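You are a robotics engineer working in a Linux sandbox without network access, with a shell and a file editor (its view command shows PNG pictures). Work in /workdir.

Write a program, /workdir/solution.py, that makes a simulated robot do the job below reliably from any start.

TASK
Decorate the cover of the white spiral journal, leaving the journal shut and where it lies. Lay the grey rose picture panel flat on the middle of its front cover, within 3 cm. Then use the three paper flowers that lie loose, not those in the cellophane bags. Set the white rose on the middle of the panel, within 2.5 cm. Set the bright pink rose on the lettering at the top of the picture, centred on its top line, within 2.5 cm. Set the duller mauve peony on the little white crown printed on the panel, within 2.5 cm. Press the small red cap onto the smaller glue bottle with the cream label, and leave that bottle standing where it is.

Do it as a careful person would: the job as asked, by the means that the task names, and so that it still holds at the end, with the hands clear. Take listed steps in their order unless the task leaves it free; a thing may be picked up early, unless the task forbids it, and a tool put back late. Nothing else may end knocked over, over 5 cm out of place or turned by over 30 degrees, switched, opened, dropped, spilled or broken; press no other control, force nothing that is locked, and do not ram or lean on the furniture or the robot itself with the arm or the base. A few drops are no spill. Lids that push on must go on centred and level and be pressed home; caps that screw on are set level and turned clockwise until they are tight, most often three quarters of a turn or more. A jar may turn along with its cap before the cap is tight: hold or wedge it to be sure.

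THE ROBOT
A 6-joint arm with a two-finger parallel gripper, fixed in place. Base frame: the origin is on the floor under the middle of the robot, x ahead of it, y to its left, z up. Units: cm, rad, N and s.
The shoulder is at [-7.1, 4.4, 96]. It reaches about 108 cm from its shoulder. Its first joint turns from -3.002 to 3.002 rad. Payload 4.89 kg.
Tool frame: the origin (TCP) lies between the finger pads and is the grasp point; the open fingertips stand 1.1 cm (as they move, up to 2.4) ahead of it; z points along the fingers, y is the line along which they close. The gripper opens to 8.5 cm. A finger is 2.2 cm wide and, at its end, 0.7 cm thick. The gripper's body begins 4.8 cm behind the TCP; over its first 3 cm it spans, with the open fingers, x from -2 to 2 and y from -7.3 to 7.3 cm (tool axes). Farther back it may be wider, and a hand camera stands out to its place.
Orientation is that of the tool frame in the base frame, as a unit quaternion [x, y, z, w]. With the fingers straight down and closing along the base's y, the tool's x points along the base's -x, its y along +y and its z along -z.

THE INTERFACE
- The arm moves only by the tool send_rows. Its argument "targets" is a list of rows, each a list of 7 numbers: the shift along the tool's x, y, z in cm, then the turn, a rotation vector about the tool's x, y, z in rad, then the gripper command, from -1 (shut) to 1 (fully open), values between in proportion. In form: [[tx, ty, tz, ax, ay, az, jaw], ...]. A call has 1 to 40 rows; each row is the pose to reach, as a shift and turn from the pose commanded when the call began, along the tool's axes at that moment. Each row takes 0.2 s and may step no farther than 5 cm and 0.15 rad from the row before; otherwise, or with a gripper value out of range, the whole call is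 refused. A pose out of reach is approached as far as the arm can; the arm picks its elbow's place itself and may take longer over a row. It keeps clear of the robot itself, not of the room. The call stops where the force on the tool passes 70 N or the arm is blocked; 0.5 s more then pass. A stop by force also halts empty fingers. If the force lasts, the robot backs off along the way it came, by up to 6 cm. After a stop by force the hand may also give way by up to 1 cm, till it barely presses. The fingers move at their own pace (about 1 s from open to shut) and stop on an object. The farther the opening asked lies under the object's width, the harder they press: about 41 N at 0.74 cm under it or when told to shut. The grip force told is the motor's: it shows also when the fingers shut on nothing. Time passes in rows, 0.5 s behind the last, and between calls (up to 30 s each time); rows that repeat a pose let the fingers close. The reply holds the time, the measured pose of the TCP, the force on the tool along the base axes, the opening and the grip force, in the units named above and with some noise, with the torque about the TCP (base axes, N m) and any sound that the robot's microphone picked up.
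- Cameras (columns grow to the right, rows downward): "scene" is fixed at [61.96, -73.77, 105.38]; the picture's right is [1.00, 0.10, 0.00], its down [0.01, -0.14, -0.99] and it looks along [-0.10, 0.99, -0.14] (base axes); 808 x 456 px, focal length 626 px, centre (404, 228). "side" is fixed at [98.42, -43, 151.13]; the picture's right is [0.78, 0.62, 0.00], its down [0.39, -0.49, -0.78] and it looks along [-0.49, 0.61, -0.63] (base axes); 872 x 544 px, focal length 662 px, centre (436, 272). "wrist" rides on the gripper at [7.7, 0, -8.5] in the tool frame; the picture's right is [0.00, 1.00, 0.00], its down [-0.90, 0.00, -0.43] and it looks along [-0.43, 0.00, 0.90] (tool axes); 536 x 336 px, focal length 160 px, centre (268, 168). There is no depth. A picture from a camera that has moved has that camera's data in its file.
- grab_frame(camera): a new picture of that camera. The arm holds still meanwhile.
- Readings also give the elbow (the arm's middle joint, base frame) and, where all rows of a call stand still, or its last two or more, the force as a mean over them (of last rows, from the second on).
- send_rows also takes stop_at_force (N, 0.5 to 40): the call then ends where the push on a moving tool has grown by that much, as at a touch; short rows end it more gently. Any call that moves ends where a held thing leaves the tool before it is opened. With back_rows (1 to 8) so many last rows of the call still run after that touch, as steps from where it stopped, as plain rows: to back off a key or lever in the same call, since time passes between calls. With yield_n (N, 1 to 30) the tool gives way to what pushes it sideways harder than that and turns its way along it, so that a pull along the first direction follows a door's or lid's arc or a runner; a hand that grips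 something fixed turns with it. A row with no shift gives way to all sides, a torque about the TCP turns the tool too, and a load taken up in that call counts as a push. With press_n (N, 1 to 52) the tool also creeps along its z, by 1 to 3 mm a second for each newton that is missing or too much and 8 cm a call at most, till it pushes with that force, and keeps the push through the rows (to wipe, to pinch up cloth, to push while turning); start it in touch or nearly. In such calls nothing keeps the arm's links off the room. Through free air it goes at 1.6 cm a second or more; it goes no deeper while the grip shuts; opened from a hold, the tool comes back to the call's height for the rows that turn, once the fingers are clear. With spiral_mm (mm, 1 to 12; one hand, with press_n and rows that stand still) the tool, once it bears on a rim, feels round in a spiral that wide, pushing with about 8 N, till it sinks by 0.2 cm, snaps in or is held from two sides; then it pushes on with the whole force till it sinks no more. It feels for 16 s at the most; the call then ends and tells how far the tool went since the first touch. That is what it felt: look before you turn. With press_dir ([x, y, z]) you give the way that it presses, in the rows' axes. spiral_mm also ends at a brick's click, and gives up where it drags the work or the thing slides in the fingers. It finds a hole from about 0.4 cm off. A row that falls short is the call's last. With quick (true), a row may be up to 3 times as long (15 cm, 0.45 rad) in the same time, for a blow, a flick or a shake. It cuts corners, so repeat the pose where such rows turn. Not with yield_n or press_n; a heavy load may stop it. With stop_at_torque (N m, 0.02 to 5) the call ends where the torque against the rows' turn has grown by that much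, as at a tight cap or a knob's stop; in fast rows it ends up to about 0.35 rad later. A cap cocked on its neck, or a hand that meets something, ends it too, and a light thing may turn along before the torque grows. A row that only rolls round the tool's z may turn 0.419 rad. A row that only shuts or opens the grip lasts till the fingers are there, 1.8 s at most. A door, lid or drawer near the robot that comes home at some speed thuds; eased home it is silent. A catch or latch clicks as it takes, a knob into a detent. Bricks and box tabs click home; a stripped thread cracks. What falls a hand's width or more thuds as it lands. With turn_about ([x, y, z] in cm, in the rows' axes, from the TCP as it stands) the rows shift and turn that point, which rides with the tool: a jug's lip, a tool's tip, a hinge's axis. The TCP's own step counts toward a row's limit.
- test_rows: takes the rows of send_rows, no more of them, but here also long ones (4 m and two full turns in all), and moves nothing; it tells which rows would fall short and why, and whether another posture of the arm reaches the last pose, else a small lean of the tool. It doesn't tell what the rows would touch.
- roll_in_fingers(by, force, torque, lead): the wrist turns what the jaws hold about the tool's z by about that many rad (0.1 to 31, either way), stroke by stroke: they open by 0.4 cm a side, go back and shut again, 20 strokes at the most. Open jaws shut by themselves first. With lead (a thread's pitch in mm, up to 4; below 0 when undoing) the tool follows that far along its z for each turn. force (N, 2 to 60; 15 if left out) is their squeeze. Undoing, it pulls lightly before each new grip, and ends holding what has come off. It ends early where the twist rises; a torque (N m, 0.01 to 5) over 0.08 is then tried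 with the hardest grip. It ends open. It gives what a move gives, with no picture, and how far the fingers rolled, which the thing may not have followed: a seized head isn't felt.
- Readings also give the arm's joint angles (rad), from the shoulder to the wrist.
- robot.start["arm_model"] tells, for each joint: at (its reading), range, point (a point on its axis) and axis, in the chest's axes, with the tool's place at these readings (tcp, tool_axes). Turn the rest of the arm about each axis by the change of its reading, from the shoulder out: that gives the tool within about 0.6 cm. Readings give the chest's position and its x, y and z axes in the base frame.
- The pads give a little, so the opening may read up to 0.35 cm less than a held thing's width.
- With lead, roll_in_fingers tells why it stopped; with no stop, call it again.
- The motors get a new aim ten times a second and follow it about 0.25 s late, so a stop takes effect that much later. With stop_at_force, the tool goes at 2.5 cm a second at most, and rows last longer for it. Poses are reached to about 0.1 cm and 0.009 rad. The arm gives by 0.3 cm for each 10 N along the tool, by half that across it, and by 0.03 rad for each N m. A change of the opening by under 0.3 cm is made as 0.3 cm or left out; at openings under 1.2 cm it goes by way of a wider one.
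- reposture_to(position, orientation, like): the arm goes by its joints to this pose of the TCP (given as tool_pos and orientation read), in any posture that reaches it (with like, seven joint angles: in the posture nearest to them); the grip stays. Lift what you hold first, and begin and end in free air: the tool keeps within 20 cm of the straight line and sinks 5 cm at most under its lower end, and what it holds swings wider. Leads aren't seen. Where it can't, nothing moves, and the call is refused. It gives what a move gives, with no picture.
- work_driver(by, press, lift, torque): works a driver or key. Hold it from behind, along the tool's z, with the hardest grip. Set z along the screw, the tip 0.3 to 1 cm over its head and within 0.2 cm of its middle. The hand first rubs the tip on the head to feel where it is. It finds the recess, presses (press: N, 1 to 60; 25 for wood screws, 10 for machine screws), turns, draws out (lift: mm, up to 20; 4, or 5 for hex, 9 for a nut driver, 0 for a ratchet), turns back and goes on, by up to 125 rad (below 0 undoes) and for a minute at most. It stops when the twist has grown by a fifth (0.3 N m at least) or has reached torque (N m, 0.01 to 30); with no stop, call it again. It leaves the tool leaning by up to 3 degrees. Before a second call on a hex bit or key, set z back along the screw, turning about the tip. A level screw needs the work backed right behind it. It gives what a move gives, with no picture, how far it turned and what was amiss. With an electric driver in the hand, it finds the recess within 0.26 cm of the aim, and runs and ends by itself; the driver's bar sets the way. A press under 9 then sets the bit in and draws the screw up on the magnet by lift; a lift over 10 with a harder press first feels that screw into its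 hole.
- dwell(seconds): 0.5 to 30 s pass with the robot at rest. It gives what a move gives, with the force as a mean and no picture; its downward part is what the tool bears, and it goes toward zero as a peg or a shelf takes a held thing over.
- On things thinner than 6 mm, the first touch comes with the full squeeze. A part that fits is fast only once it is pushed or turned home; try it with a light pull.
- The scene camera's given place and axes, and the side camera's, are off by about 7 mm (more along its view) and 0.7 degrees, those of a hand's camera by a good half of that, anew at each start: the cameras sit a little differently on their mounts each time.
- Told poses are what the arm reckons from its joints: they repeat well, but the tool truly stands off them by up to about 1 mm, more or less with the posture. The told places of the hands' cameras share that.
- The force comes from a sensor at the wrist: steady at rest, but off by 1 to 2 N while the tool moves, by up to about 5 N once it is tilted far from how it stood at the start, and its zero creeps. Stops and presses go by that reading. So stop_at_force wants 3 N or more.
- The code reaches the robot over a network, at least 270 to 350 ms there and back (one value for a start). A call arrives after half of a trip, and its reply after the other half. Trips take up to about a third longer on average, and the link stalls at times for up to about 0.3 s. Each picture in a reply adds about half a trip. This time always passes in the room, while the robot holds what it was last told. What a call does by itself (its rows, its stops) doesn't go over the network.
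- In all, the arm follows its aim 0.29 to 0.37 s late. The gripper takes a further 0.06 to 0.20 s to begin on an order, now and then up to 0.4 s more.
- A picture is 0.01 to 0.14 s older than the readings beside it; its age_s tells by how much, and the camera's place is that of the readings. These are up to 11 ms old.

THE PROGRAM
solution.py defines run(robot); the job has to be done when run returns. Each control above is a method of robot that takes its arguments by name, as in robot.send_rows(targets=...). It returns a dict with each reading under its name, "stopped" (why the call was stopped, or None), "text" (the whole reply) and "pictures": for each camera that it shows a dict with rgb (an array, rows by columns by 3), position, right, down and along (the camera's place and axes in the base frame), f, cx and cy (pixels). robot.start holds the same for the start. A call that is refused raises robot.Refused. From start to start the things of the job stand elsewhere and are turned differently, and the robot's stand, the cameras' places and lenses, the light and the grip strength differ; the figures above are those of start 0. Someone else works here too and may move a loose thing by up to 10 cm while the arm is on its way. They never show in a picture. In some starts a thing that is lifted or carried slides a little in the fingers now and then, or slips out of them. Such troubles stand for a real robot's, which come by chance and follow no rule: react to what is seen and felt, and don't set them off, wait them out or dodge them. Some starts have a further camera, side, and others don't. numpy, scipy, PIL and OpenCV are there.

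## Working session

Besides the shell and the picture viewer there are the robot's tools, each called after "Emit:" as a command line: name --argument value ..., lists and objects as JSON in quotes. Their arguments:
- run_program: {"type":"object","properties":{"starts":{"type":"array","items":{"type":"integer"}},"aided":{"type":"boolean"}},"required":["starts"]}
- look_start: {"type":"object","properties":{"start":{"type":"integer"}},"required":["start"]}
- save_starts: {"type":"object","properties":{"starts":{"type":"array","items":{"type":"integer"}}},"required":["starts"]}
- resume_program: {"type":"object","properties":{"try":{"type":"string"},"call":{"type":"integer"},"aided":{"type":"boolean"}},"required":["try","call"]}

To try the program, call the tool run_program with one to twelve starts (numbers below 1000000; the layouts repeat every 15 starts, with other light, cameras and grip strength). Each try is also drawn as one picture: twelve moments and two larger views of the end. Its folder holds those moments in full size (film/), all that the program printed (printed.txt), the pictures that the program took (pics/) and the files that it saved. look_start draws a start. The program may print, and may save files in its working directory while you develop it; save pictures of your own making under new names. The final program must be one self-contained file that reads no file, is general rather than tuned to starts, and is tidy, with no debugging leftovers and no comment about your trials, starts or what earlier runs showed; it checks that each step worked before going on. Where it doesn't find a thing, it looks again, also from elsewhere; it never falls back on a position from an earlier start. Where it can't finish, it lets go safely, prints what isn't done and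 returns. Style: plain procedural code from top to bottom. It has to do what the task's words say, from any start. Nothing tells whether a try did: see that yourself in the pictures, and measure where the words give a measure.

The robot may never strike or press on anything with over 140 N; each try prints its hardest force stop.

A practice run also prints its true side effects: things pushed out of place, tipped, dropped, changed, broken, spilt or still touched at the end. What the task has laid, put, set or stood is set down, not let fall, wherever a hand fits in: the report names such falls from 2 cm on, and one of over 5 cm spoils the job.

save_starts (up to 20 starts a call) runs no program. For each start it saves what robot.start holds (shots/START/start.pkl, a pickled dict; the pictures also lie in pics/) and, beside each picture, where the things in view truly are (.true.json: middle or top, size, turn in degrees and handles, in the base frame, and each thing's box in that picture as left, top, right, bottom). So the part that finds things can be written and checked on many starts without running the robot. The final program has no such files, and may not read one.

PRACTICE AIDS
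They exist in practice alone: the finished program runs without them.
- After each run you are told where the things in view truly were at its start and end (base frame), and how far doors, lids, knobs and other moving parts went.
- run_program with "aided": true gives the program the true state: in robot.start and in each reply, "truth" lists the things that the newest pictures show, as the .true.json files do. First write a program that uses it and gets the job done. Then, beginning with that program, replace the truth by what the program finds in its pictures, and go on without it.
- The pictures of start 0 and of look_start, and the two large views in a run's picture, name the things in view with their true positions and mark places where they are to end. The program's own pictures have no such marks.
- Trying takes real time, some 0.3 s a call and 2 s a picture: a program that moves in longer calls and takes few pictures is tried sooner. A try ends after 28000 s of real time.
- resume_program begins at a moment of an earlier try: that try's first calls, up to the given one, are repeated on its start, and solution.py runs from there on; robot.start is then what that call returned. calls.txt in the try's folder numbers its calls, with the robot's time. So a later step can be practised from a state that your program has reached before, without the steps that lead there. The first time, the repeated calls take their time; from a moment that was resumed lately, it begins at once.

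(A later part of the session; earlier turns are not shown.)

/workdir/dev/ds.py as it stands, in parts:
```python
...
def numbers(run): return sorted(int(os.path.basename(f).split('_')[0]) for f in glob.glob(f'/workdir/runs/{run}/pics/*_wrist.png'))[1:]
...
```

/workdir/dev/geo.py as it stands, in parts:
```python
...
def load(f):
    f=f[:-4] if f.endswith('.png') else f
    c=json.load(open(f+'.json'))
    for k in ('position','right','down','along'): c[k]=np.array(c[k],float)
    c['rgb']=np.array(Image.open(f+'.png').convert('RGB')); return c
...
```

Emit:
run_program --starts '[12,23,13,19]' --aided true

```text
start 12: the program ran to its end; ended at 696 s after 403 calls; force stops 0; side effects: none; picture: runs/033_start12/film.png
truly, at the start (base frame, cm): rose picture panel middle [41.7, 53.0, 75.1], turned -90.0 degrees; front of the white journal top [91.0, 21.2, 77.0], turned -90.0 degrees; full-blown white paper rose middle [77.9, 37.5, 76.0], turned -90.0 degrees; full-blown pink paper rose middle [78.7, 40.8, 76.0], turned -90.0 degrees; back of the picture panel, along its top edge top [47.1, 53.0, 75.0], turned 90.0 degrees; paper peony middle [69.9, 38.3, 76.0], turned -90.0 degrees; lower right corner of the picture panel top [38.1, 50.2, 75.1], turned -90.0 degrees; paper glue bottle middle [36.9, 24.2, 80.6], turned -21.0 degrees; ivory paper rosebud middle [65.6, -2.6, 75.7], turned -12.0 degrees; red nozzle cap middle [44.0, -5.0, 76.4], turned -90.0 degrees; small pale pink paper rose middle [67.8, -2.2, 75.9], turned -120.0 degrees; small pale pink paper rose middle [66.6, -5.1, 75.9], turned 89.0 degrees; small pale pink paper rose middle [69.6, -1.2, 76.4], turned 119.0 degrees; pale pink paper rosebud middle [68.9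, -4.2, 75.8], turned 155.0 degrees; small ivory paper rose middle [71.3, -0.4, 75.8], turned 30.0 degrees; medium pale pink paper rose middle [71.0, -3.4, 76.0], turned -117.0 degrees
truly, at the end (base frame, cm): rose picture panel middle [90.9, 21.8, 77.1], turned -91.0 degrees; front of the white journal top [91.1, 21.2, 77.0], turned -90.0 degrees; full-blown white paper rose middle [77.9, 37.5, 76.0], turned -90.0 degrees; full-blown pink paper rose middle [78.7, 40.8, 76.0], turned -90.0 degrees; back of the picture panel, along its top edge top [96.3, 21.8, 77.0], turned 89.0 degrees; paper peony middle [69.9, 38.3, 76.0], turned -90.0 degrees; lower right corner of the picture panel top [87.2, 19.1, 77.2], turned -91.0 degrees; paper glue bottle middle [36.9, 24.2, 80.6], turned -21.0 degrees; white journal cover middle [91.1, 22.0, 76.9], turned to -0.0 degrees (shut 0.0, open 180.0); second chipboard page of the white journal middle [91.1, 22.2, 76.5], turned to -0.0 degrees (shut 0.0, open 180.0); third chipboard page of the white journal middle [91.1, 22.2, 76.3], turned to -0.0 degrees (shut 0.0, open 180.0); fourth chipboard page of the white journal middle [91.1, 22.2, 76.2], turned to -0.0 degrees (shut 0.0, open 180.0); fifth chipboard page of the white journal middle [91.1, 22.2, 76.0], turned to -0.0 degrees (shut 0.0, open 180.0); sixth chipboard page of the white journal middle [91.1, 22.2, 75.8], turned to -0.0 degrees (shut 0.0, open 180.0); seventh chipboard page of the white journal middle [91.1, 22.2, 75.7], turned to -0.0 degrees (shut 0.0, open 180.0); eighth chipboard page of the white journal middle [91.1, 22.2, 75.5], turned to -0.0 degrees (shut 0.0, open 180.0)
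truly, parts that move: white journal cover turns from 0 (shut) to 180 (open) degrees: -0 at the start, -0 to -0 on the way, -0 at the end; second chipboard page of the white journal turns from 0 (shut) to 180 (open) degrees: -0 at the start, -0 to -0 on the way, -0 at the end; third chipboard page of the white journal turns from 0 (shut) to 180 (open) degrees: -0 at the start, -0 to -0 on the way, -0 at the end; fourth chipboard page of the white journal turns from 0 (shut) to 180 (open) degrees: -0 at the start, -0 to -0 on the way, -0 at the end; fifth chipboard page of the white journal turns from 0 (shut) to 180 (open) degrees: -0 at the start, -0 to -0 on the way, -0 at the end; sixth chipboard page of the white journal turns from 0 (shut) to 180 (open) degrees: -0 at the start, -0 to -0 on the way, -0 at the end; seventh chipboard page of the white journal turns from 0 (shut) to 180 (open) degrees: -0 at the start, -0 to -0 on the way, -0 at the end; eighth chipboard page of the white journal turns from 0 (shut) to 180 (open) degrees: -0 at the start, -0 to -0 on the way, -0 at the end
the panel is not in the fingers
the panel lies off the middle of the cover
the panel lies off the middle of the cover

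start 23: the program ran to its end; ended at 349 s after 193 calls; force stops 0; side effects: none; picture: runs/033_start23/film.png
truly, at the start (base frame, cm): rose picture panel middle [38.4, 49.5, 75.1], turned -90.0 degrees; front of the white journal top [96.0, 16.2, 77.0], turned -90.0 degrees; full-blown white paper rose middle [82.9, 32.5, 76.0], turned -90.0 degrees; full-blown pink paper rose middle [83.7, 35.8, 76.0], turned -90.0 degrees; back of the picture panel, along its top edge top [43.8, 49.5, 75.0], turned 90.0 degrees; paper peony middle [66.9, 35.1, 76.0], turned -90.0 degrees; lower right corner of the picture panel top [34.8, 46.7, 75.1], turned -90.0 degrees; paper glue bottle middle [41.9, 9.1, 80.6], turned 149.0 degrees; red nozzle cap middle [49.0, -10.0, 76.4], turned -90.0 degrees; card sheet middle [70.9, 16.1, 75.2], its own corners [[56.7, 26.8, 75.2], [57.2, 4.8, 75.2], [85.2, 5.4, 75.2], [84.6, 27.4, 75.2]], 100% lying open; ivory paper rosebud middle [70.6, -7.6, 75.7], turned -12.0 degrees; small pale pink paper rose middle [72.8, -7.2, 75.9], turned -120.0 degrees; small pale pink paper rose middle [74.6, -6.2, 76.4], turned 119.0 degrees; small pale pink paper rose middle [71.6, -10.1, 75.9], turned 89.0 degrees; small ivory paper rose middle [76.3, -5.4, 75.8], turned 30.0 degrees; craft mat middle [79.2, 10.9, 75.1], turned -90.0 degrees
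truly, at the end (base frame, cm): rose picture panel middle [95.6, 16.7, 77.1], turned -89.0 degrees; front of the white journal top [96.1, 16.2, 77.0], turned -90.0 degrees; full-blown white paper rose middle [82.9, 32.5, 76.0], turned -90.0 degrees; full-blown pink paper rose middle [83.7, 35.8, 76.0], turned -90.0 degrees; back of the picture panel, along its top edge top [100.9, 16.8, 77.0], turned 91.0 degrees; paper peony middle [66.9, 35.1, 76.0], turned -90.0 degrees; lower right corner of the picture panel top [92.0, 13.9, 77.2], turned -89.0 degrees; paper glue bottle middle [41.9, 9.1, 80.6], turned 149.0 degrees; white journal cover middle [96.1, 17.0, 76.9], turned to -0.0 degrees (shut 0.0, open 180.0); first chipboard page of the white journal middle [96.1, 17.2, 76.7], turned to -0.0 degrees (shut 0.0, open 180.0); second chipboard page of the white journal middle [96.1, 17.2, 76.5], turned to -0.0 degrees (shut 0.0, open 180.0); third chipboard page of the white journal middle [96.1, 17.2, 76.3], turned to -0.0 degrees (shut 0.0, open 180.0); fourth chipboard page of the white journal middle [96.1, 17.2, 76.2], turned to -0.0 degrees (shut 0.0, open 180.0); fifth chipboard page of the white journal middle [96.1, 17.2, 76.0], turned to -0.0 degrees (shut 0.0, open 180.0); sixth chipboard page of the white journal middle [96.1, 17.2, 75.8], turned to -0.0 degrees (shut 0.0, open 180.0); seventh chipboard page of the white journal middle [96.1, 17.2, 75.7], turned to -0.0 degrees (shut 0.0, open 180.0)
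truly, parts that move: brown journal cover turns from 0 (shut) to 180 (open) degrees: -0 at the start, -0 to -0 on the way, -0 at the end; first chipboard page of the brown journal turns from 0 (shut) to 180 (open) degrees: -0 at the start, -0 to -0 on the way, -0 at the end; white journal cover turns from 0 (shut) to 180 (open) degrees: -0 at the start, -0 to -0 on the way, -0 at the end; first chipboard page of the white journal turns from 0 (shut) to 180 (open) degrees: -0 at the start, -0 to -0 on the way, -0 at the end; second chipboard page of the white journal turns from 0 (shut) to 180 (open) degrees: -0 at the start, -0 to -0 on the way, -0 at the end; third chipboard page of the white journal turns from 0 (shut) to 180 (open) degrees: -0 at the start, -0 to -0 on the way, -0 at the end; fourth chipboard page of the white journal turns from 0 (shut) to 180 (open) degrees: -0 at the start, -0 to -0 on the way, -0 at the end; fifth chipboard page of the white journal turns from 0 (shut) to 180 (open) degrees: -0 at the start, -0 to -0 on the way, -0 at the end
the panel is not in the fingers
the panel is not in the fingers
laid

start 13: the program ran to its end; ended at 463 s after 258 calls; force stops 0; side effects: none; picture: runs/033_start13/film.png
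truly, at the start (base frame, cm): rose picture panel middle [37.3, 51.5, 75.1], turned -90.0 degrees; front of the white journal top [91.0, 21.2, 77.0], turned -90.0 degrees; full-blown white paper rose middle [79.8, 35.4, 76.0], turned 67.0 degrees; full-blown pink paper rose middle [78.7, 40.8, 76.0], turned -90.0 degrees; back of the picture panel, along its top edge top [42.7, 51.5, 75.0], turned 90.0 degrees; paper peony middle [59.9, 37.0, 76.0], turned -90.0 degrees; lower right corner of the picture panel top [33.7, 48.7, 75.1], turned -90.0 degrees; paper glue bottle middle [44.9, 9.2, 80.6], turned 44.0 degrees; ivory paper rosebud middle [65.6, -2.6, 75.7], turned -12.0 degrees; small pale pink paper rose middle [69.6, -1.2, 76.4], turned 119.0 degrees; small pale pink paper rose middle [67.8, -2.2, 75.9], turned -120.0 degrees; small pale pink paper rose middle [66.6, -5.1, 75.9], turned 89.0 degrees; small ivory paper rose middle [71.3, -0.4, 75.8], turned 30.0 degrees; pale pink paper rosebud middle [68.9, -4.2, 75.8], turned 155.0 degrees; medium pale pink paper rose middle [71.0, -3.4, 76.0], turned -117.0 degrees; red nozzle cap middle [44.0, -5.0, 76.4], turned -90.0 degrees
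truly, at the end (base frame, cm): rose picture panel middle [91.0, 21.5, 77.1], turned -90.0 degrees; front of the white journal top [91.0, 21.2, 77.0], turned -90.0 degrees; full-blown white paper rose middle [79.8, 35.4, 76.0], turned 67.0 degrees; full-blown pink paper rose middle [78.7, 40.8, 76.0], turned -90.0 degrees; back of the picture panel, along its top edge top [96.4, 21.5, 77.0], turned 90.0 degrees; paper peony middle [59.9, 37.0, 76.0], turned -90.0 degrees; lower right corner of the picture panel top [87.4, 18.7, 77.2], turned -90.0 degrees; paper glue bottle middle [44.9, 9.2, 80.6], turned 44.0 degrees; white journal cover middle [91.0, 22.0, 76.9], turned to -0.0 degrees (shut 0.0, open 180.0); first chipboard page of the white journal middle [91.0, 22.2, 76.7], turned to -0.0 degrees (shut 0.0, open 180.0); second chipboard page of the white journal middle [91.0, 22.2, 76.5], turned to -0.0 degrees (shut 0.0, open 180.0); third chipboard page of the white journal middle [91.0, 22.2, 76.3], turned to -0.0 degrees (shut 0.0, open 180.0); fourth chipboard page of the white journal middle [91.0, 22.2, 76.2], turned to -0.0 degrees (shut 0.0, open 180.0); fifth chipboard page of the white journal middle [91.0, 22.2, 76.0], turned to -0.0 degrees (shut 0.0, open 180.0); sixth chipboard page of the white journal middle [91.0, 22.2, 75.8], turned to -0.0 degrees (shut 0.0, open 180.0); seventh chipboard page of the white journal middle [91.0, 22.2, 75.7], turned to -0.0 degrees (shut 0.0, open 180.0)
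truly, parts that move: white journal cover turns from 0 (shut) to 180 (open) degrees: -0 at the start, -0 to -0 on the way, -0 at the end; first chipboard page of the white journal turns from 0 (shut) to 180 (open) degrees: -0 at the start, -0 to -0 on the way, -0 at the end; second chipboard page of the white journal turns from 0 (shut) to 180 (open) degrees: -0 at the start, -0 to -0 on the way, -0 at the end; third chipboard page of the white journal turns from 0 (shut) to 180 (open) degrees: -0 at the start, -0 to -0 on the way, -0 at the end; fourth chipboard page of the white journal turns from 0 (shut) to 180 (open) degrees: -0 at the start, -0 to -0 on the way, -0 at the end; fifth chipboard page of the white journal turns from 0 (shut) to 180 (open) degrees: -0 at the start, -0 to -0 on the way, -0 at the end; sixth chipboard page of the white journal turns from 0 (shut) to 180 (open) degrees: -0 at the start, -0 to -0 on the way, -0 at the end; seventh chipboard page of the white journal turns from 0 (shut) to 180 (open) degrees: -0 at the start, -0 to -0 on the way, -0 at the end
the panel is not in the fingers
laid

start 19: the program ran to its end; ended at 545 s after 339 calls; force stops 0; side effects: none; picture: runs/033_start19/film.png
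truly, at the start (base frame, cm): rose picture panel middle [44.6, 53.1, 75.1], turned -90.0 degrees; front of the white journal top [96.0, 21.2, 77.0], turned -90.0 degrees; full-blown white paper rose middle [82.9, 37.5, 76.0], turned -90.0 degrees; full-blown pink paper rose middle [83.7, 40.8, 76.0], turned -90.0 degrees; back of the picture panel, along its top edge top [50.0, 53.1, 75.0], turned 90.0 degrees; paper peony middle [72.9, 37.6, 76.0], turned -90.0 degrees; lower right corner of the picture panel top [41.0, 50.3, 75.1], turned -90.0 degrees; paper glue bottle middle [52.8, 13.9, 80.6], turned 124.0 degrees; white card offcut middle [57.5, 58.0, 75.0], its own corners [[57.2, 63.0, 75.0], [56.5, 53.0, 75.0], [57.9, 53.0, 75.0], [58.6, 62.9, 75.0]], 100% lying open
truly, at the end (base frame, cm): rose picture panel middle [96.4, 21.3, 77.1], turned -89.0 degrees; front of the white journal top [96.0, 21.2, 77.0], turned -90.0 degrees; full-blown white paper rose middle [82.9, 37.5, 76.0], turned -90.0 degrees; full-blown pink paper rose middle [83.7, 40.8, 76.0], turned -90.0 degrees; back of the picture panel, along its top edge top [101.8, 21.4, 77.0], turned 91.0 degrees; paper peony middle [72.9, 37.6, 76.0], turned -90.0 degrees; lower right corner of the picture panel top [92.8, 18.5, 77.2], turned -89.0 degrees; paper glue bottle middle [52.8, 13.9, 80.6], turned 124.0 degrees; white journal cover middle [96.0, 22.0, 76.9], turned to -0.0 degrees (shut 0.0, open 180.0); first chipboard page of the white journal middle [96.0, 22.2, 76.7], turned to -0.0 degrees (shut 0.0, open 180.0); second chipboard page of the white journal middle [96.0, 22.2, 76.5], turned to -0.0 degrees (shut 0.0, open 180.0); third chipboard page of the white journal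 middle [96.0, 22.2, 76.3], turned to -0.0 degrees (shut 0.0, open 180.0); fourth chipboard page of the white journal middle [96.0, 22.2, 76.2], turned to -0.0 degrees (shut 0.0, open 180.0); fifth chipboard page of the white journal middle [96.0, 22.2, 76.0], turned to -0.0 degrees (shut 0.0, open 180.0); sixth chipboard page of the white journal middle [96.0, 22.2, 75.8], turned to -0.0 degrees (shut 0.0, open 180.0); seventh chipboard page of the white journal middle [96.0, 22.2, 75.7], turned to -0.0 degrees (shut 0.0, open 180.0)
truly, parts that move: white journal cover turns from 0 (shut) to 180 (open) degrees: -0 at the start, -0 to -0 on the way, -0 at the end; first chipboard page of the white journal turns from 0 (shut) to 180 (open) degrees: -0 at the start, -0 to -0 on the way, -0 at the end; second chipboard page of the white journal turns from 0 (shut) to 180 (open) degrees: -0 at the start, -0 to -0 on the way, -0 at the end; third chipboard page of the white journal turns from 0 (shut) to 180 (open) degrees: -0 at the start, -0 to -0 on the way, -0 at the end; fourth chipboard page of the white journal turns from 0 (shut) to 180 (open) degrees: -0 at the start, -0 to -0 on the way, -0 at the end; fifth chipboard page of the white journal turns from 0 (shut) to 180 (open) degrees: -0 at the start, -0 to -0 on the way, -0 at the end; sixth chipboard page of the white journal turns from 0 (shut) to 180 (open) degrees: -0 at the start, -0 to -0 on the way, -0 at the end; seventh chipboard page of the white journal turns from 0 (shut) to 180 (open) degrees: -0 at the start, -0 to -0 on the way, -0 at the end
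the panel is not in the fingers
laid
```

```bash
cd /workdir; for s in 12 23 13 19; do echo == $s; sed -n '/LOST/,$p' runs/033_start$s/dev.txt | grep -E "LOST|slid" | sed 's/yaw None.*//; s/TRUE//g' | cut -c1-150 | head -14; done
```

```text
== 12
  142    LOST panel [71.28 23.49 85.21] 0.0 28.9  [80.0, 25.9, 76.9] yaw -97.0 tilt 12 foot 75.2
  183  slid [85.8 23.7] 0.16 [90.77 24.41 79.55] [-0.6, 0.2, 2.6] None  [83.5, 24.3, 77.4] yaw -91.0 tilt 2 foot 77.0 None
  217  slid [89.1 22.3] -0.02 [89.01 22.3  79.35] [-2.3, 2.0, 4.7] None  [88.7, 22.6, 77.1] yaw -91.0 tilt 0 foot 77.0 None
  682  slid [91.  21.6] 0.0 [90.93 21.64 79.34] [-1.5, 1.0, 2.7] None  [90.9, 21.8, 77.1] yaw -91.0 tilt 0 foot 77.0 None
== 23
  107    LOST panel [41.92 28.1  84.06] 0.0 28.4  [45.9, 33.9, 75.1] yaw -93.0 tilt 0 foot 75.0
  159  slid [35.6 46.1] 0.06 [35.61 46.1  77.37] [1.1, -1.9, 3.2] None  [36.6, 44.2, 75.1] yaw -90.0 tilt 0 foot 75.0 None
  180  slid [30.6 52. ] -0.0 [33.67 52.07 77.34] [0.5, -2.7, 4.7] None  [31.1, 51.4, 75.1] yaw -90.0 tilt 0 foot 75.0 None
  226    LOST panel [72.89 18.76 85.17] 0.0 31.3  [81.5, 19.7, 76.4] yaw -99.0 tilt 8 foot 75.2
  266  slid [87.8 18.4] 0.22 [92.62 19.36 79.37] [-2.9, -0.3, 4.2] None  [86.8, 18.1, 77.1] yaw -86.0 tilt 0 foot 77.0 None
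  300  slid [92.8 17.1] -0.12 [96.91 16.71 79.36] [-0.7, 0.6, 3.0] None  [90.6, 17.2, 77.1] yaw -87.0 tilt 0 foot 77.0 None
  335  slid [96.  16.6] -0.1 [95.87 16.69 79.37] [-2.7, -0.9, 3.1] None  [95.6, 16.7, 77.1] yaw -89.0 tilt 0 foot 77.0 None
== 13
  148    LOST panel [65.84 25.42 85.21] 0.0 35.4  [72.7, 25.1, 75.3] yaw -101.0 tilt 0 foot 75.2
  202  slid [66.5 25.4] 0.26 [67.48 25.66 77.62] [1.0, -0.8, 4.0] None  [66.8, 25.3, 75.3] yaw -85.0 tilt 0 foot 75.2  [65.9, 21.1, 75.2] 
  227  slid [60.6 25.6] -0.11 [61.68 25.39 77.61] [1.5, -0.2, 5.5] None  [60.8, 25.4, 75.3] yaw -92.0 tilt 0 foot 75.2  [65.9, 21.1, 75.2] 
  252  slid [54.7 25.7] 0.05 [55.73 25.82 77.61] [0.5, -0.8, 3.5] None  [54.8, 25.7, 75.3] yaw -89.0 tilt 0 foot 75.2  [65.9, 21.1, 75.2] 
  276  slid [48.8 25.9] -0.03 [49.84 25.91 77.56] [0.9, -0.9, 3.1] None  [48.8, 26.0, 75.2] yaw -92.0 tilt 1 foot 75.0  [65.9, 21.1, 75.2] 
  301  slid [42.7 26.1] 0.04 [43.69 26.19 77.4 ] [0.6, -1.5, 2.5] None  [44.1, 26.1, 75.1] yaw -91.0 tilt 0 foot 75.0  [65.9, 21.1, 75.2] 
  326  slid [34.8 39.2] 0.02 [34.67 39.12 77.38] [-0.2, -2.0, 2.8] None  [35.6, 36.6, 75.1] yaw -91.0 tilt 0 foot 75.0  [65.9, 21.1, 75.2] 
  350  slid [26.9 50.1] 0.03 [26.78 50.04 77.38] [1.1, -1.4, 3.7] None  [28.0, 47.4, 75.1] yaw -90.0 tilt 0 foot 75.0 None
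  373  slid [25.7 52. ] 0.0 [28.62 51.91 77.35] [1.3, -2.9, 5.5] None  [25.9, 51.7, 75.1] yaw -90.0 tilt 0 foot 75.0 None
== 19
  136    LOST panel [68.74 27.05 85.07] 0.0 20.8  [79.7, 26.0, 76.3] yaw -110.0 tilt 7 foot 75.2
  185  slid [73.5 26.2] 0.42 [74.44 26.58 78.14] [1.1, -0.6, 3.4] None  [79.2, 26.3, 76.3] yaw -111.0 tilt 7 foot 75.2  [70.9, 21.1, 75.2] 
  205  slid [73.4 26.4] 0.42 [74.26 26.78 78.13] [0.3, -0.7, 1.9] None  [79.0, 26.3, 76.3] yaw -111.0 tilt 7 foot 75.2  [70.7, 21.1, 75.2] 
  226  slid [73.2 26.4] 0.42 [74.11 26.81 78.12] [0.8, -0.2, 2.8] None  [78.9, 26.3, 76.2] yaw -111.0 tilt 7 foot 75.2  [70.6, 21.1, 75.2] 
  246  slid [73.1 26.4] 0.42 [74.01 26.81 78.14] [1.1, 0.2, 3.0] None  [78.7, 26.4, 76.3] yaw -111.0 tilt 7 foot 75.2  [70.5, 21.1, 75.2] 
  267  slid [72.9 26.4] 0.42 [73.83 26.86 78.14] [1.3, -0.6, 2.5] None  [78.5, 26.4, 76.2] yaw -111.0 tilt 6 foot 75.2  [70.4, 21.1, 75.2] 
  287  slid [72.7 26.5] 0.42 [73.62 26.84 78.12] [1.8, 0.0, 4.6] None  [77.8, 26.5, 76.2] yaw -110.0 tilt 6 foot 75.2  [70.4, 21.1, 75.2] 
  308  slid [71.9 26.5] 0.42 [72.89 27.06 77.56] [0.6, 0.0, 4.5] None  [73.6, 27.0, 75.3] yaw -94.0 tilt 0 foot 75.2  [70.4, 21.1, 75.2] 
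  329  slid [67.5 27. ] 0.08 [68.59 27.   77.58] [0.5, 0.2, 2.9] None  [67.6, 27.0, 75.3] yaw -89.0 tilt 0 foot 75.2  [70.4, 21.1, 75.2] 
  352  slid [61.5 27. ] -0.03 [62.54 26.97 77.58] [0.6, 0.1, 3.1] None  [61.6, 27.0, 75.3] yaw -90.0 tilt 0 foot 75.2  [70.4, 21.1, 75.2] 
  374  slid [55.7 27. ] 0.0 [56.65 27.05 77.56] [0.6, -0.4, 4.5] None  [55.6, 27.1, 75.3] yaw -91.0 tilt 0 foot 75.2  [70.4, 21.1, 75.2] 
  397  slid [49.6 27. ] 0.0 [50.62 27.03 77.48] [1.3, 0.4, 4.3] None  [49.6, 27.1, 75.2] yaw -91.0 tilt 1 foot 75.0  [70.4, 21.1, 75.2] 
  419  slid [39.9 39.8] 0.01 [39.83 39.79 77.34] [0.1, -1.2, 4.4] None  [42.4, 35.8, 75.1] yaw -90.0 tilt 0 foot 75.0  [70.4, 21.1, 75.2] 
  442  slid [33.  48.7] -0.0 [33.05 48.68 77.36] [1.5, -1.3, 3.6] None  [34.1, 46.2, 75.1] yaw -91.0 tilt 0 foot 75.0 None
```

```bash
cd /workdir; sed -n '/LOST/,$p' runs/033_start12/dev.txt | sed 's/yaw None.*//; s/TRUE//g' | cut -c1-150 | head -24; tail -8 runs/033_start12/dev.txt | cut -c1-150; cd dev; cat mont.py | head -20; python3 - <<'E'
from ds import *
run='033_start12'; ns=numbers(run)
low=[n for n in ns if json.load(open(f'/workdir/runs/{run}/pics/{n:03d}_wrist.json'))['position'][2]<89 and n>90]
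print(low[:20])
ims=[np.array(Image.open(f'/workdir/runs/{run}/pics/{n:03d}_wrist.png').convert('RGB')) for n in (low[8],low[20])]
Image.fromarray(np.hstack(ims)).save('../view/a.png')
E
```

```text
  142    LOST panel [71.28 23.49 85.21] 0.0 28.9  [80.0, 25.9, 76.9] yaw -97.0 tilt 12 foot 75.2
  162  panel 0.37 [85.32 29.79] -85.3
  162  panel 0.70 [80.27 25.9 ] -6.6
  175  touch [85.24 25.86 79.66] expected [85.27 25.9  78.56]  [80.0, 25.9, 77.3] yaw -96.0 tilt 2 foot 77.0
  175  panel 0.55 [79.96 25.91] -6.0
  183  slid [85.8 23.7] 0.16 [90.77 24.41 79.55] [-0.6, 0.2, 2.6] None  [83.5, 24.3, 77.4] yaw -91.0 tilt 2 foot 77.0 None
  195  panel 0.79 [83.42 24.31] 0.5
  207  touch [83.39 24.3  79.63] expected [83.42 24.31 79.36]  [83.5, 24.3, 77.3] yaw -91.0 tilt 2 foot 77.0
  207  panel 0.57 [83.25 24.41] 0.1
  217  slid [89.1 22.3] -0.02 [89.01 22.3  79.35] [-2.3, 2.0, 4.7] None  [88.7, 22.6, 77.1] yaw -91.0 tilt 0 foot 77.0 None
  228  panel 0.76 [88.68 22.55] -0.4
  242  touch [88.72 22.56 79.38] expected [88.68 22.55 79.36]  [88.8, 22.5, 77.1] yaw -91.0 tilt 0 foot 77.0
  242  panel 0.53 [88.51 24.32] 0.8
  254  panel 0.75 [88.69 22.51] -0.5
  266  touch [88.62 22.52 79.36] expected [88.69 22.51 79.36]  [88.8, 22.5, 77.1] yaw -91.0 tilt 0 foot 77.0
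  266  panel 0.54 [88.44 24.41] 0.9
  278  panel 0.75 [88.67 22.53] -0.4
  291  touch [88.67 22.56 79.38] expected [88.67 22.53 79.36]  [88.8, 22.5, 77.1] yaw -91.0 tilt 0 foot 77.0
  291  panel 0.54 [88.48 24.41] 1.2
  304  panel 0.75 [88.68 22.52] -0.4
  317  touch [88.71 22.47 79.38] expected [88.68 22.52 79.36]  [88.8, 22.5, 77.1] yaw -91.0 tilt 0 foot 77.0
  317  panel 0.54 [88.47 24.31] 1.0
  329  panel 0.75 [88.68 22.52] -0.4
  342  touch [88.68 22.54 79.37] expected [88.68 22.52 79.36]  [88.8, 22.5, 77.1] yaw -91.0 tilt 0 foot 77.0
  638  panel 0.74 [88.72 22.53] -0.4
  651  touch [88.77 22.51 79.37] expected [88.72 22.53 79.36] TRUE [88.8, 22.5, 77.1] yaw -91.0 tilt 0 foot 77.0
  651  panel 0.54 [88.52 24.34] 0.7
  663  panel 0.74 [88.72 22.52] -0.4
  676  touch [88.66 22.49 79.37] expected [88.72 22.52 79.36] TRUE [88.8, 22.5, 77.1] yaw -91.0 tilt 0 foot 77.0
  676  panel 0.51 [88.59 22.73] 2.7
  682  slid [91.  21.6] 0.0 [90.93 21.64 79.34] [-1.5, 1.0, 2.7] None TRUE [90.9, 21.8, 77.1] yaw -91.0 tilt 0 foot 77.0 None
  694  panel 0.78 [90.84 21.82] -0.6
import sys,glob
from PIL import Image, ImageDraw
def mont(files,out,cols=3,scale=1.0,crop=None):
    ims=[Image.open(f).convert('RGB') for f in files]
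    if crop: ims=[i.crop(crop) for i in ims]
    ims=[i.resize((int(i.width*scale),int(i.height*scale)),Image.LANCZOS) for i in ims]
    w=max(i.width for i in ims);h=max(i.height for i in ims)
    M=Image.new('RGB',(cols*w,((len(ims)+cols-1)//cols)*h))
    for k,i in enumerate(ims):
        ImageDraw.Draw(i).text((3,3),files[k].split('/')[-1],fill=(255,255,0))
        M.paste(i,((k%cols)*w,(k//cols)*h))
    M.save(out)
if __name__=='__main__':
    mont(sys.argv[4:],sys.argv[1],int(sys.argv[2]),float(sys.argv[3]))
[115, 116, 120, 121, 137, 138, 142, 143, 159, 160, 175, 176, 192, 193, 208, 209, 225, 226, 241, 242]
```

View /workdir/view/a.png

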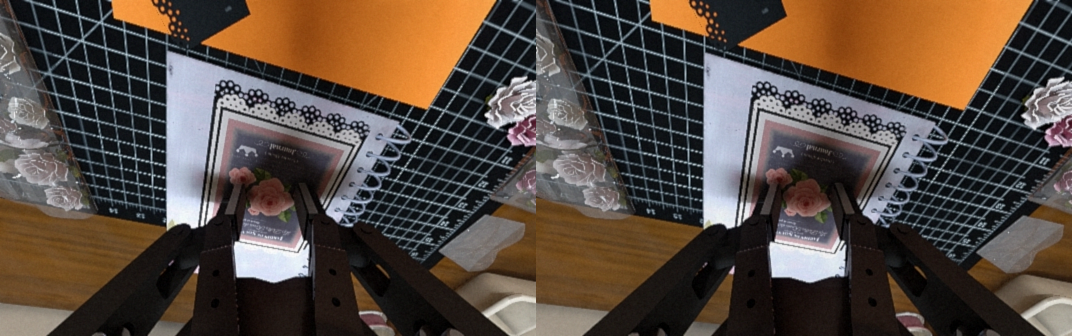

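```bash
cd /workdir; wc -l dev/parts/*; cat dev/parts/1_head.py dev/parts/2_motion.py dev/parts/3_camera.py
```

```text
  112 dev/parts/1_head.py
  138 dev/parts/2_motion.py
  112 dev/parts/3_camera.py
  295 dev/parts/4_find.py
  480 dev/parts/5_steps.py
   11 dev/parts/9_dev.py
 1148 total
"""Decorate the white journal with the picture panel and three paper flowers, then cap the glue.

Everything is found with the wrist camera, which is first calibrated against the table top.
Lengths are in cm in the base frame; angles are in rad.
"""
import cv2
import numpy as np
from scipy import ndimage, optimize
from scipy.spatial.transform import Rotation

UP = np.array([0.0, 0.0, 1.0])
FULL_OPEN = 8.5
GRIP_STEP = 0.32
ARM_AXIS = np.array([6.0, 0.0])

# Sizes of the things; heights count from the table top.
MAT_HEIGHT = 0.2
COVER_HEIGHT = 2.0
PANEL_THICKNESS = 0.1
PANEL_HALF_LENGTH = 7.0
OVERHANG = 4.5
LONG_SLIDE = 16.0
SHORT_SLIDE = 6.0
CAP_HEIGHT = 2.8
NOZZLE_HEIGHT = 11.3
CAPPED_HEIGHT = 12.1

# Radius of the head, tint (red and blue over green), and place on the panel (up, left).
FLOWERS = {
    'white rose': dict(radius=1.70, tint=1.02, place=(0.3, 0.0)),
    'pink rose': dict(radius=1.68, tint=1.23, place=(4.9, 0.0)),
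    'mauve peony': dict(radius=1.50, tint=1.11, place=(-3.35, -2.4)),
}

# Hand places that take in the whole table: x, y, z, heading and tilt in degrees.
SURVEY = [(38, 0, 110, 0, 0), (52, 5, 108, -70, 0), (56, 15, 108, 10, 15), (42, 48, 108, 0, -5),
          (52, 42, 103, 110, 0), (72, 38, 100, -55, 0), (80, 40, 98, 25, 10), (84, 20, 100, 10, 26)]

# The two arm postures: fingers down, and wrist flipped for a level pinch.
DOWN_JOINTS = [0.2, 0.1, 0.0, 1.7, 1.8, 1.57, 0.2]
LEVEL_JOINTS = [0.6, 0.3, 0.0, 1.6, -0.1, -0.85, -1.9]
DOWN_STATION = np.array([55.0, 22.0, 105.0])
LEVEL_STATION = np.array([40.0, 58.0, 108.0])
PINCH_HEADING = np.radians(35)
PINCH_LANE = (52.0, 60.0)

S = {}  # the robot, its last readings and what has been measured so far


class Trouble(Exception):
    """A step did not work out as planned."""


# ---------------------------------------------------------------- geometry

def unit(angle):
    return np.array([np.cos(angle), np.sin(angle)])


def turned(xy, angle):
    c, s = np.cos(angle), np.sin(angle)
    return np.asarray(xy, float) @ np.array([[c, s], [-s, c]])


def wrapped(angle):
    return (angle + np.pi) % (2 * np.pi) - np.pi


def distance(a, b):
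    return np.linalg.norm(np.asarray(a)[:2] - np.asarray(b)[:2])


def at_height(xy, z):
    return np.array([xy[0], xy[1], z])


def about(axis, angle):
    return Rotation.from_euler(axis, angle).as_matrix()


def direction(start, end):
    return np.arctan2(end[1] - start[1], end[0] - start[0])


def outward(p):
    return direction(ARM_AXIS, p)


def hand(heading, tilt=0.0):
    """Fingers down with the camera behind them, tilted toward the heading."""
    return about('z', heading) @ about('y', -tilt) @ np.diag([-1.0, 1.0, -1.0])


def hand_at(p, heading, tilt=0.0):
    """The same, leaning outward just as far as the arm needs to reach p."""
    beyond = distance(p, ARM_AXIS) - 91.2 + 0.009 * (p[2] - 77) ** 2
    lean = np.arcsin(np.clip(beyond / 22.5, 0, 0.6)) - tilt * np.cos(heading - outward(p))
    axis = np.append(unit(outward(p) - np.pi / 2), 0)
    return Rotation.from_rotvec(axis * max(lean, 0) * (beyond > 0)).as_matrix() @ hand(heading, tilt)


def level_hand(heading, tilt=np.pi / 2):
    """Fingers pointing along the heading, one above the other."""
    return hand(heading, tilt) @ about('z', np.pi / 2)


def finger_drop(R, width):
    """How far the lowest corner of a fingertip lies under the TCP."""
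    ahead = np.sqrt(5.7 ** 2 - (width / 2 - 0.63) ** 2) - 3.27
    return -R[2, 2] * ahead + 1.1 * abs(R[2, 0]) + (width / 2 + 0.5) * abs(R[2, 1])


# ---------------------------------------------------------------- motion

def note(reply):
    S['reply'] = reply
    S['p'] = np.array(reply['tool_pos'], float)
    S['R'] = Rotation.from_quat(reply['orientation']).as_matrix()
    return reply


def send(rows, **options):
    jaw = 2 * S['width'] / FULL_OPEN - 1
    targets = [[float(v) for v in (*row, jaw)] for row in rows]
    return note(S['robot'].send_rows(targets=targets, **options))


def remaining(p, R):
    """Shift and turn from the present pose to (p, R), along the tool's axes."""
    return S['R'].T @ (p - S['p']), Rotation.from_matrix(S['R'].T @ R).as_rotvec()


def stroke(p, R=None, step=4.5, turn=0.14, **options):
    """One call along the straight line toward the pose."""
    shift, spin = remaining(p, S['R'] if R is None else R)
    n = int(max(np.linalg.norm(shift) / step, np.linalg.norm(spin) / turn)) + 1
    return send([np.r_[shift, spin] * k / n for k in range(1, min(n, 40) + 1)], **options)


def move(p, R=None, step=4.5, turn=0.14, within=0.5):
    """Go to the pose in free air and make sure that the hand got there."""
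    R = S['R'] if R is None else R
    for _ in range(4):
        stopped = stroke(p, R, step, turn)['stopped'] or ''
        if stopped: dev('STOP', S['p'], S['reply']['gripper_width'], S['reply']['grip_force'], stopped)  # DEV
        if stopped and 'left the tool' not in stopped:
            raise Trouble('the hand was stopped: ' + stopped)
        if stopped and S['held']:
            check_hold()
        miss, twist = (np.linalg.norm(v) for v in remaining(p, R))
        if miss < within and twist < 0.03:
            return
    if miss > 0.6 or twist > 0.05:
        raise Trouble('the hand cannot reach %s' % np.round(p, 1))


def fly(p, heading, tilt=0.0, **options):
    """Move with the fingers down, turning the way round that the wrist can."""
    now = wrapped(direction(S['R'][:, 0], [0, 0]) - outward(S['p']))
    then = wrapped(heading - outward(p))
    if abs(then - now) > 2.3:
        half = (S['p'] + p) / 2
        move(half, hand_at(half, outward(half) + (now + then) / 2), **options)
    move(p, hand_at(p, heading, tilt), **options)


def rise(z, **options):
    """Go straight up to at least this height."""
    if S['p'][2] < z - 0.5:
        p = at_height(S['p'], z)
        move(p, S['R'] if S['level'] else hand_at(p, direction(S['R'][:, 0], [0, 0])), **options)


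def travel(p, heading, tilt=0.0):
    """Reach a place above the table; long ways pass over the bottles."""
    safe = S['table'] + 19
    if distance(p, S['p']) > 4:
        rise(safe)
        if p[2] < safe - 0.5:
            fly(at_height(p, safe), heading, tilt)
    fly(p, heading, tilt)


def grip(width):
    S['width'] = width
    return send([np.zeros(6)])


def settled():
    return send([np.zeros(6)] * 2)


def squeeze():
    """The grip force, as a mean over a few readings."""
    return np.mean([settled()['grip_force'] for _ in range(3)])


def holding():
    """Whether something is between the fingers; a soft hold that has gone slack is tightened once."""
    if S['width'] == 0:
        return settled()['gripper_width'] > PANEL_THICKNESS / 2
    if squeeze() > 0.5:
        return True
    grip(S['width'] - GRIP_STEP)
    return squeeze() > 0.5


def take(name, opening, retreat):
    """Remember where a thing was gripped, and how to get clear of it, so that it can be put back."""
    S['held'] = dict(name=name, p=S['p'], R=S['R'], opening=opening, retreat=retreat)
    S['taken'].add(name)
    check_hold()


def check_hold():
    name = S['held']['name']
    S['last_seen'][name] = (S['p'] + 2.4 * S['R'][:, 2])[:2]
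    if not holding():
        dev('   LOST', name, S['p'], S['reply']['gripper_width'], S['reply']['grip_force'], truth(name))  # DEV
        raise Trouble('the %s is not in the fingers' % name)
    dev('   hold', name, S['p'], S['reply']['gripper_width'], S['reply']['grip_force'], truth(name))  # DEV


def release(opening):
    S['held'] = None
    grip(opening)


def touch_down(depth, force=3):
    """Sink until the hand feels something; tell whether it did."""
    return 'force' in (stroke(S['p'] - depth * UP, step=0.5, stop_at_force=force)['stopped'] or '')


def change_posture(level):
    """Flip the wrist between the fingers-down posture and the one for a level pinch."""
    if S['level'] == level:
        return
    stations = {False: (DOWN_STATION, hand(0), DOWN_JOINTS),
                True: (LEVEL_STATION, level_hand(np.radians(80), np.radians(70)), LEVEL_JOINTS)}
    rise(S['table'] + 19)
    if level:
        fly(DOWN_STATION, 0)
    else:
        move(*stations[True][:2])
    p, R, joints = stations[level]
    note(S['robot'].reposture_to(position=p.tolist(), orientation=Rotation.from_matrix(R).as_quat().tolist(),
                                 like=joints))
    S['level'] = level


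# ---------------------------------------------------------------- camera

def look():
    """A new wrist picture, with the camera's place as the robot tells it and a mask of the fingers."""
    picture = S['robot'].grab_frame(camera='wrist')['pictures']['wrist']
    rgb = np.ascontiguousarray(picture['rgb'], np.uint8)
    axes = Rotation.from_matrix(np.transpose([picture[k] for k in ('right', 'down', 'along')])).as_matrix()
    rows, columns = np.indices(rgb.shape[:2])
    down, aside = (rows - picture['cy']) / picture['f'], abs(columns - picture['cx']) / picture['f']
    gap = S['width'] / 25 - 0.06
    free = (down < 0.07) | ((aside < gap) & (down < 0.55)) | (aside > gap + 0.12 + 1.5 * down)
    return mounted(dict(rgb=rgb, free=np.uint8(free), f=picture['f'], centre=np.array([picture['cx'], picture['cy']]),
                        told_eye=np.array(picture['position'], float), told_axes=axes))


def mounted(view):
    """Correct the camera's place by the measured error of its mount."""
    view['eye'] = view['told_eye'] + view['told_axes'] @ S['mount'][:3]
    view['axes'] = view['told_axes'] @ Rotation.from_rotvec(S['mount'][3:]).as_matrix()
    return view


def between_fingers(view):
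    """The view with its lower part let in, for things that the dark fingers can't be taken for."""
    return dict(view, free=np.ones_like(view['free']))


def sample(view, points, image=None):
    """The picture's values at an array of points in space, and which of them are in sight."""
    d = (points - view['eye']) @ view['axes']
    uv = view['centre'] - 0.5 + view['f'] * d[..., :2] / np.maximum(d[..., 2:], 1e-3)
    uv = np.float32(np.clip(uv, -9999, 9999))
    return (cv2.remap(view['rgb'] if image is None else image, uv, None, cv2.INTER_LINEAR),
            cv2.remap(view['free'], uv, None, cv2.INTER_NEAREST) > 0)


def plane(middle, half, z, res, yaw=0.0):
    """A level grid of points; sampled, it gives the picture as seen from straight above."""
    gx, gy = (np.arange(-round(h / res), round(h / res) + 1) * res for h in np.broadcast_to(half, 2))
    xy = np.asarray(middle)[:2] + turned(np.stack(np.meshgrid(gx, gy, indexing='ij'), -1), yaw)
    return np.dstack([xy, np.full(xy.shape[:2], z)])


def blurred(image, sigma):
    return cv2.GaussianBlur(np.float32(image), (0, 0), sigma)


def paleness(rgb):
    """High on white, grey and pink things; low on wood, orange card and the black mat."""
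    red, blue = np.float32(rgb[..., 0]), np.float32(rgb[..., 2])
    return np.maximum(blue - 0.6 * np.maximum(red - 1.3 * blue, 0), 0)


def rough_table_height(views):
    """The height at which the views, laid on a level plane, agree best."""
    def agreement(z):
        shots = [sample(v, plane([60, 25], 35, z, 0.5)) for v in views]
        pairs = [(a[sa & sb], b[sa & sb]) for i, (a, sa) in enumerate(shots) for b, sb in shots[:i]]
        return np.corrcoef(*(np.concatenate(side).ravel() for side in zip(*pairs)))[0, 1]
    return max(np.arange(55.0, 90.0), key=agreement)


def table_features(view):
    """Spots on the table top: their places, rays in the camera's axes and descriptors."""
    grid = plane(view['eye'], 33, S['table'], 0.12)
    image, seen = sample(view, grid)
    grey = np.uint8(np.sqrt(image.mean(2) * 255))[::-1, ::-1]
    mask = cv2.erode(np.uint8(seen), np.ones((13, 13)))[::-1, ::-1]
    sift = cv2.SIFT_create(2500, contrastThreshold=0.015, enable_precise_upscale=True)
    spots, descriptors = sift.detectAndCompute(np.ascontiguousarray(grey), np.ascontiguousarray(mask))
    points = grid[-1, -1] - 0.12 * np.array([(s.pt[1], s.pt[0], 0) for s in spots])
    return points, (points - view['eye']) @ view['axes'], descriptors


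def pair_features(views):
    """Spots seen in two views, as rows of both view numbers and both rays."""
    features = [table_features(v) for v in views]
    pairs = []
    for i, (points_i, rays_i, looks_i) in enumerate(features):
        for j, (points_j, rays_j, looks_j) in enumerate(features[:i]):
            near = np.uint8(np.linalg.norm(points_i[:, None] - points_j, axis=2) < 4)
            for best in cv2.BFMatcher().knnMatch(looks_i, looks_j, k=2, mask=near):
                if len(best) == 2 and best[0].distance < min(220, 0.7 * best[1].distance):
                    pairs.append((i, j, *rays_i[best[0].queryIdx], *rays_j[best[0].trainIdx]))
    if len(pairs) < 40:
        raise Trouble('the table shows too little to calibrate the camera')
    return np.array(pairs)


def calibrate(felt_height=None):
    """Find the mount error and table height for which paired rays meet on the table."""
    eyes, axes = (np.array([v[key] for v in S['survey']]) for key in ('told_eye', 'told_axes'))
    pairs = S['pairs']

    def hits(x, which, rays):
        eye = eyes[which] + axes[which] @ x[:3]
        rays = np.einsum('nij,nj->ni', axes[which], Rotation.from_rotvec(x[3:6]).apply(rays))
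        return eye[:, :2] + rays[:, :2] * ((x[6] - eye[:, 2]) / rays[:, 2])[:, None]

    def gaps(x):
        x = x if felt_height is None else np.append(x[:6], felt_height + 0.05)
        return (hits(x, pairs[:, 0].astype(int), pairs[:, 2:5]) - hits(x, pairs[:, 1].astype(int), pairs[:, 5:])).ravel()

    x = np.append(S['mount'], S['table'])
    for scale in (0.5, 0.15, 0.07):
        x = optimize.least_squares(gaps, x, loss='cauchy', f_scale=scale, x_scale=[1, 1, 1, .02, .02, .02, 1]).x
    S['mount'], S['table'] = x[:6], x[6] - 0.05 if felt_height is None else felt_height
    dev('cal', len(pairs), np.round(x[:3], 2), np.round(np.degrees(x[3:6]), 2), round(S['table'], 2), round(np.median(abs(gaps(x))), 3))  # DEV
    for view in S['survey']:
        mounted(view)
```

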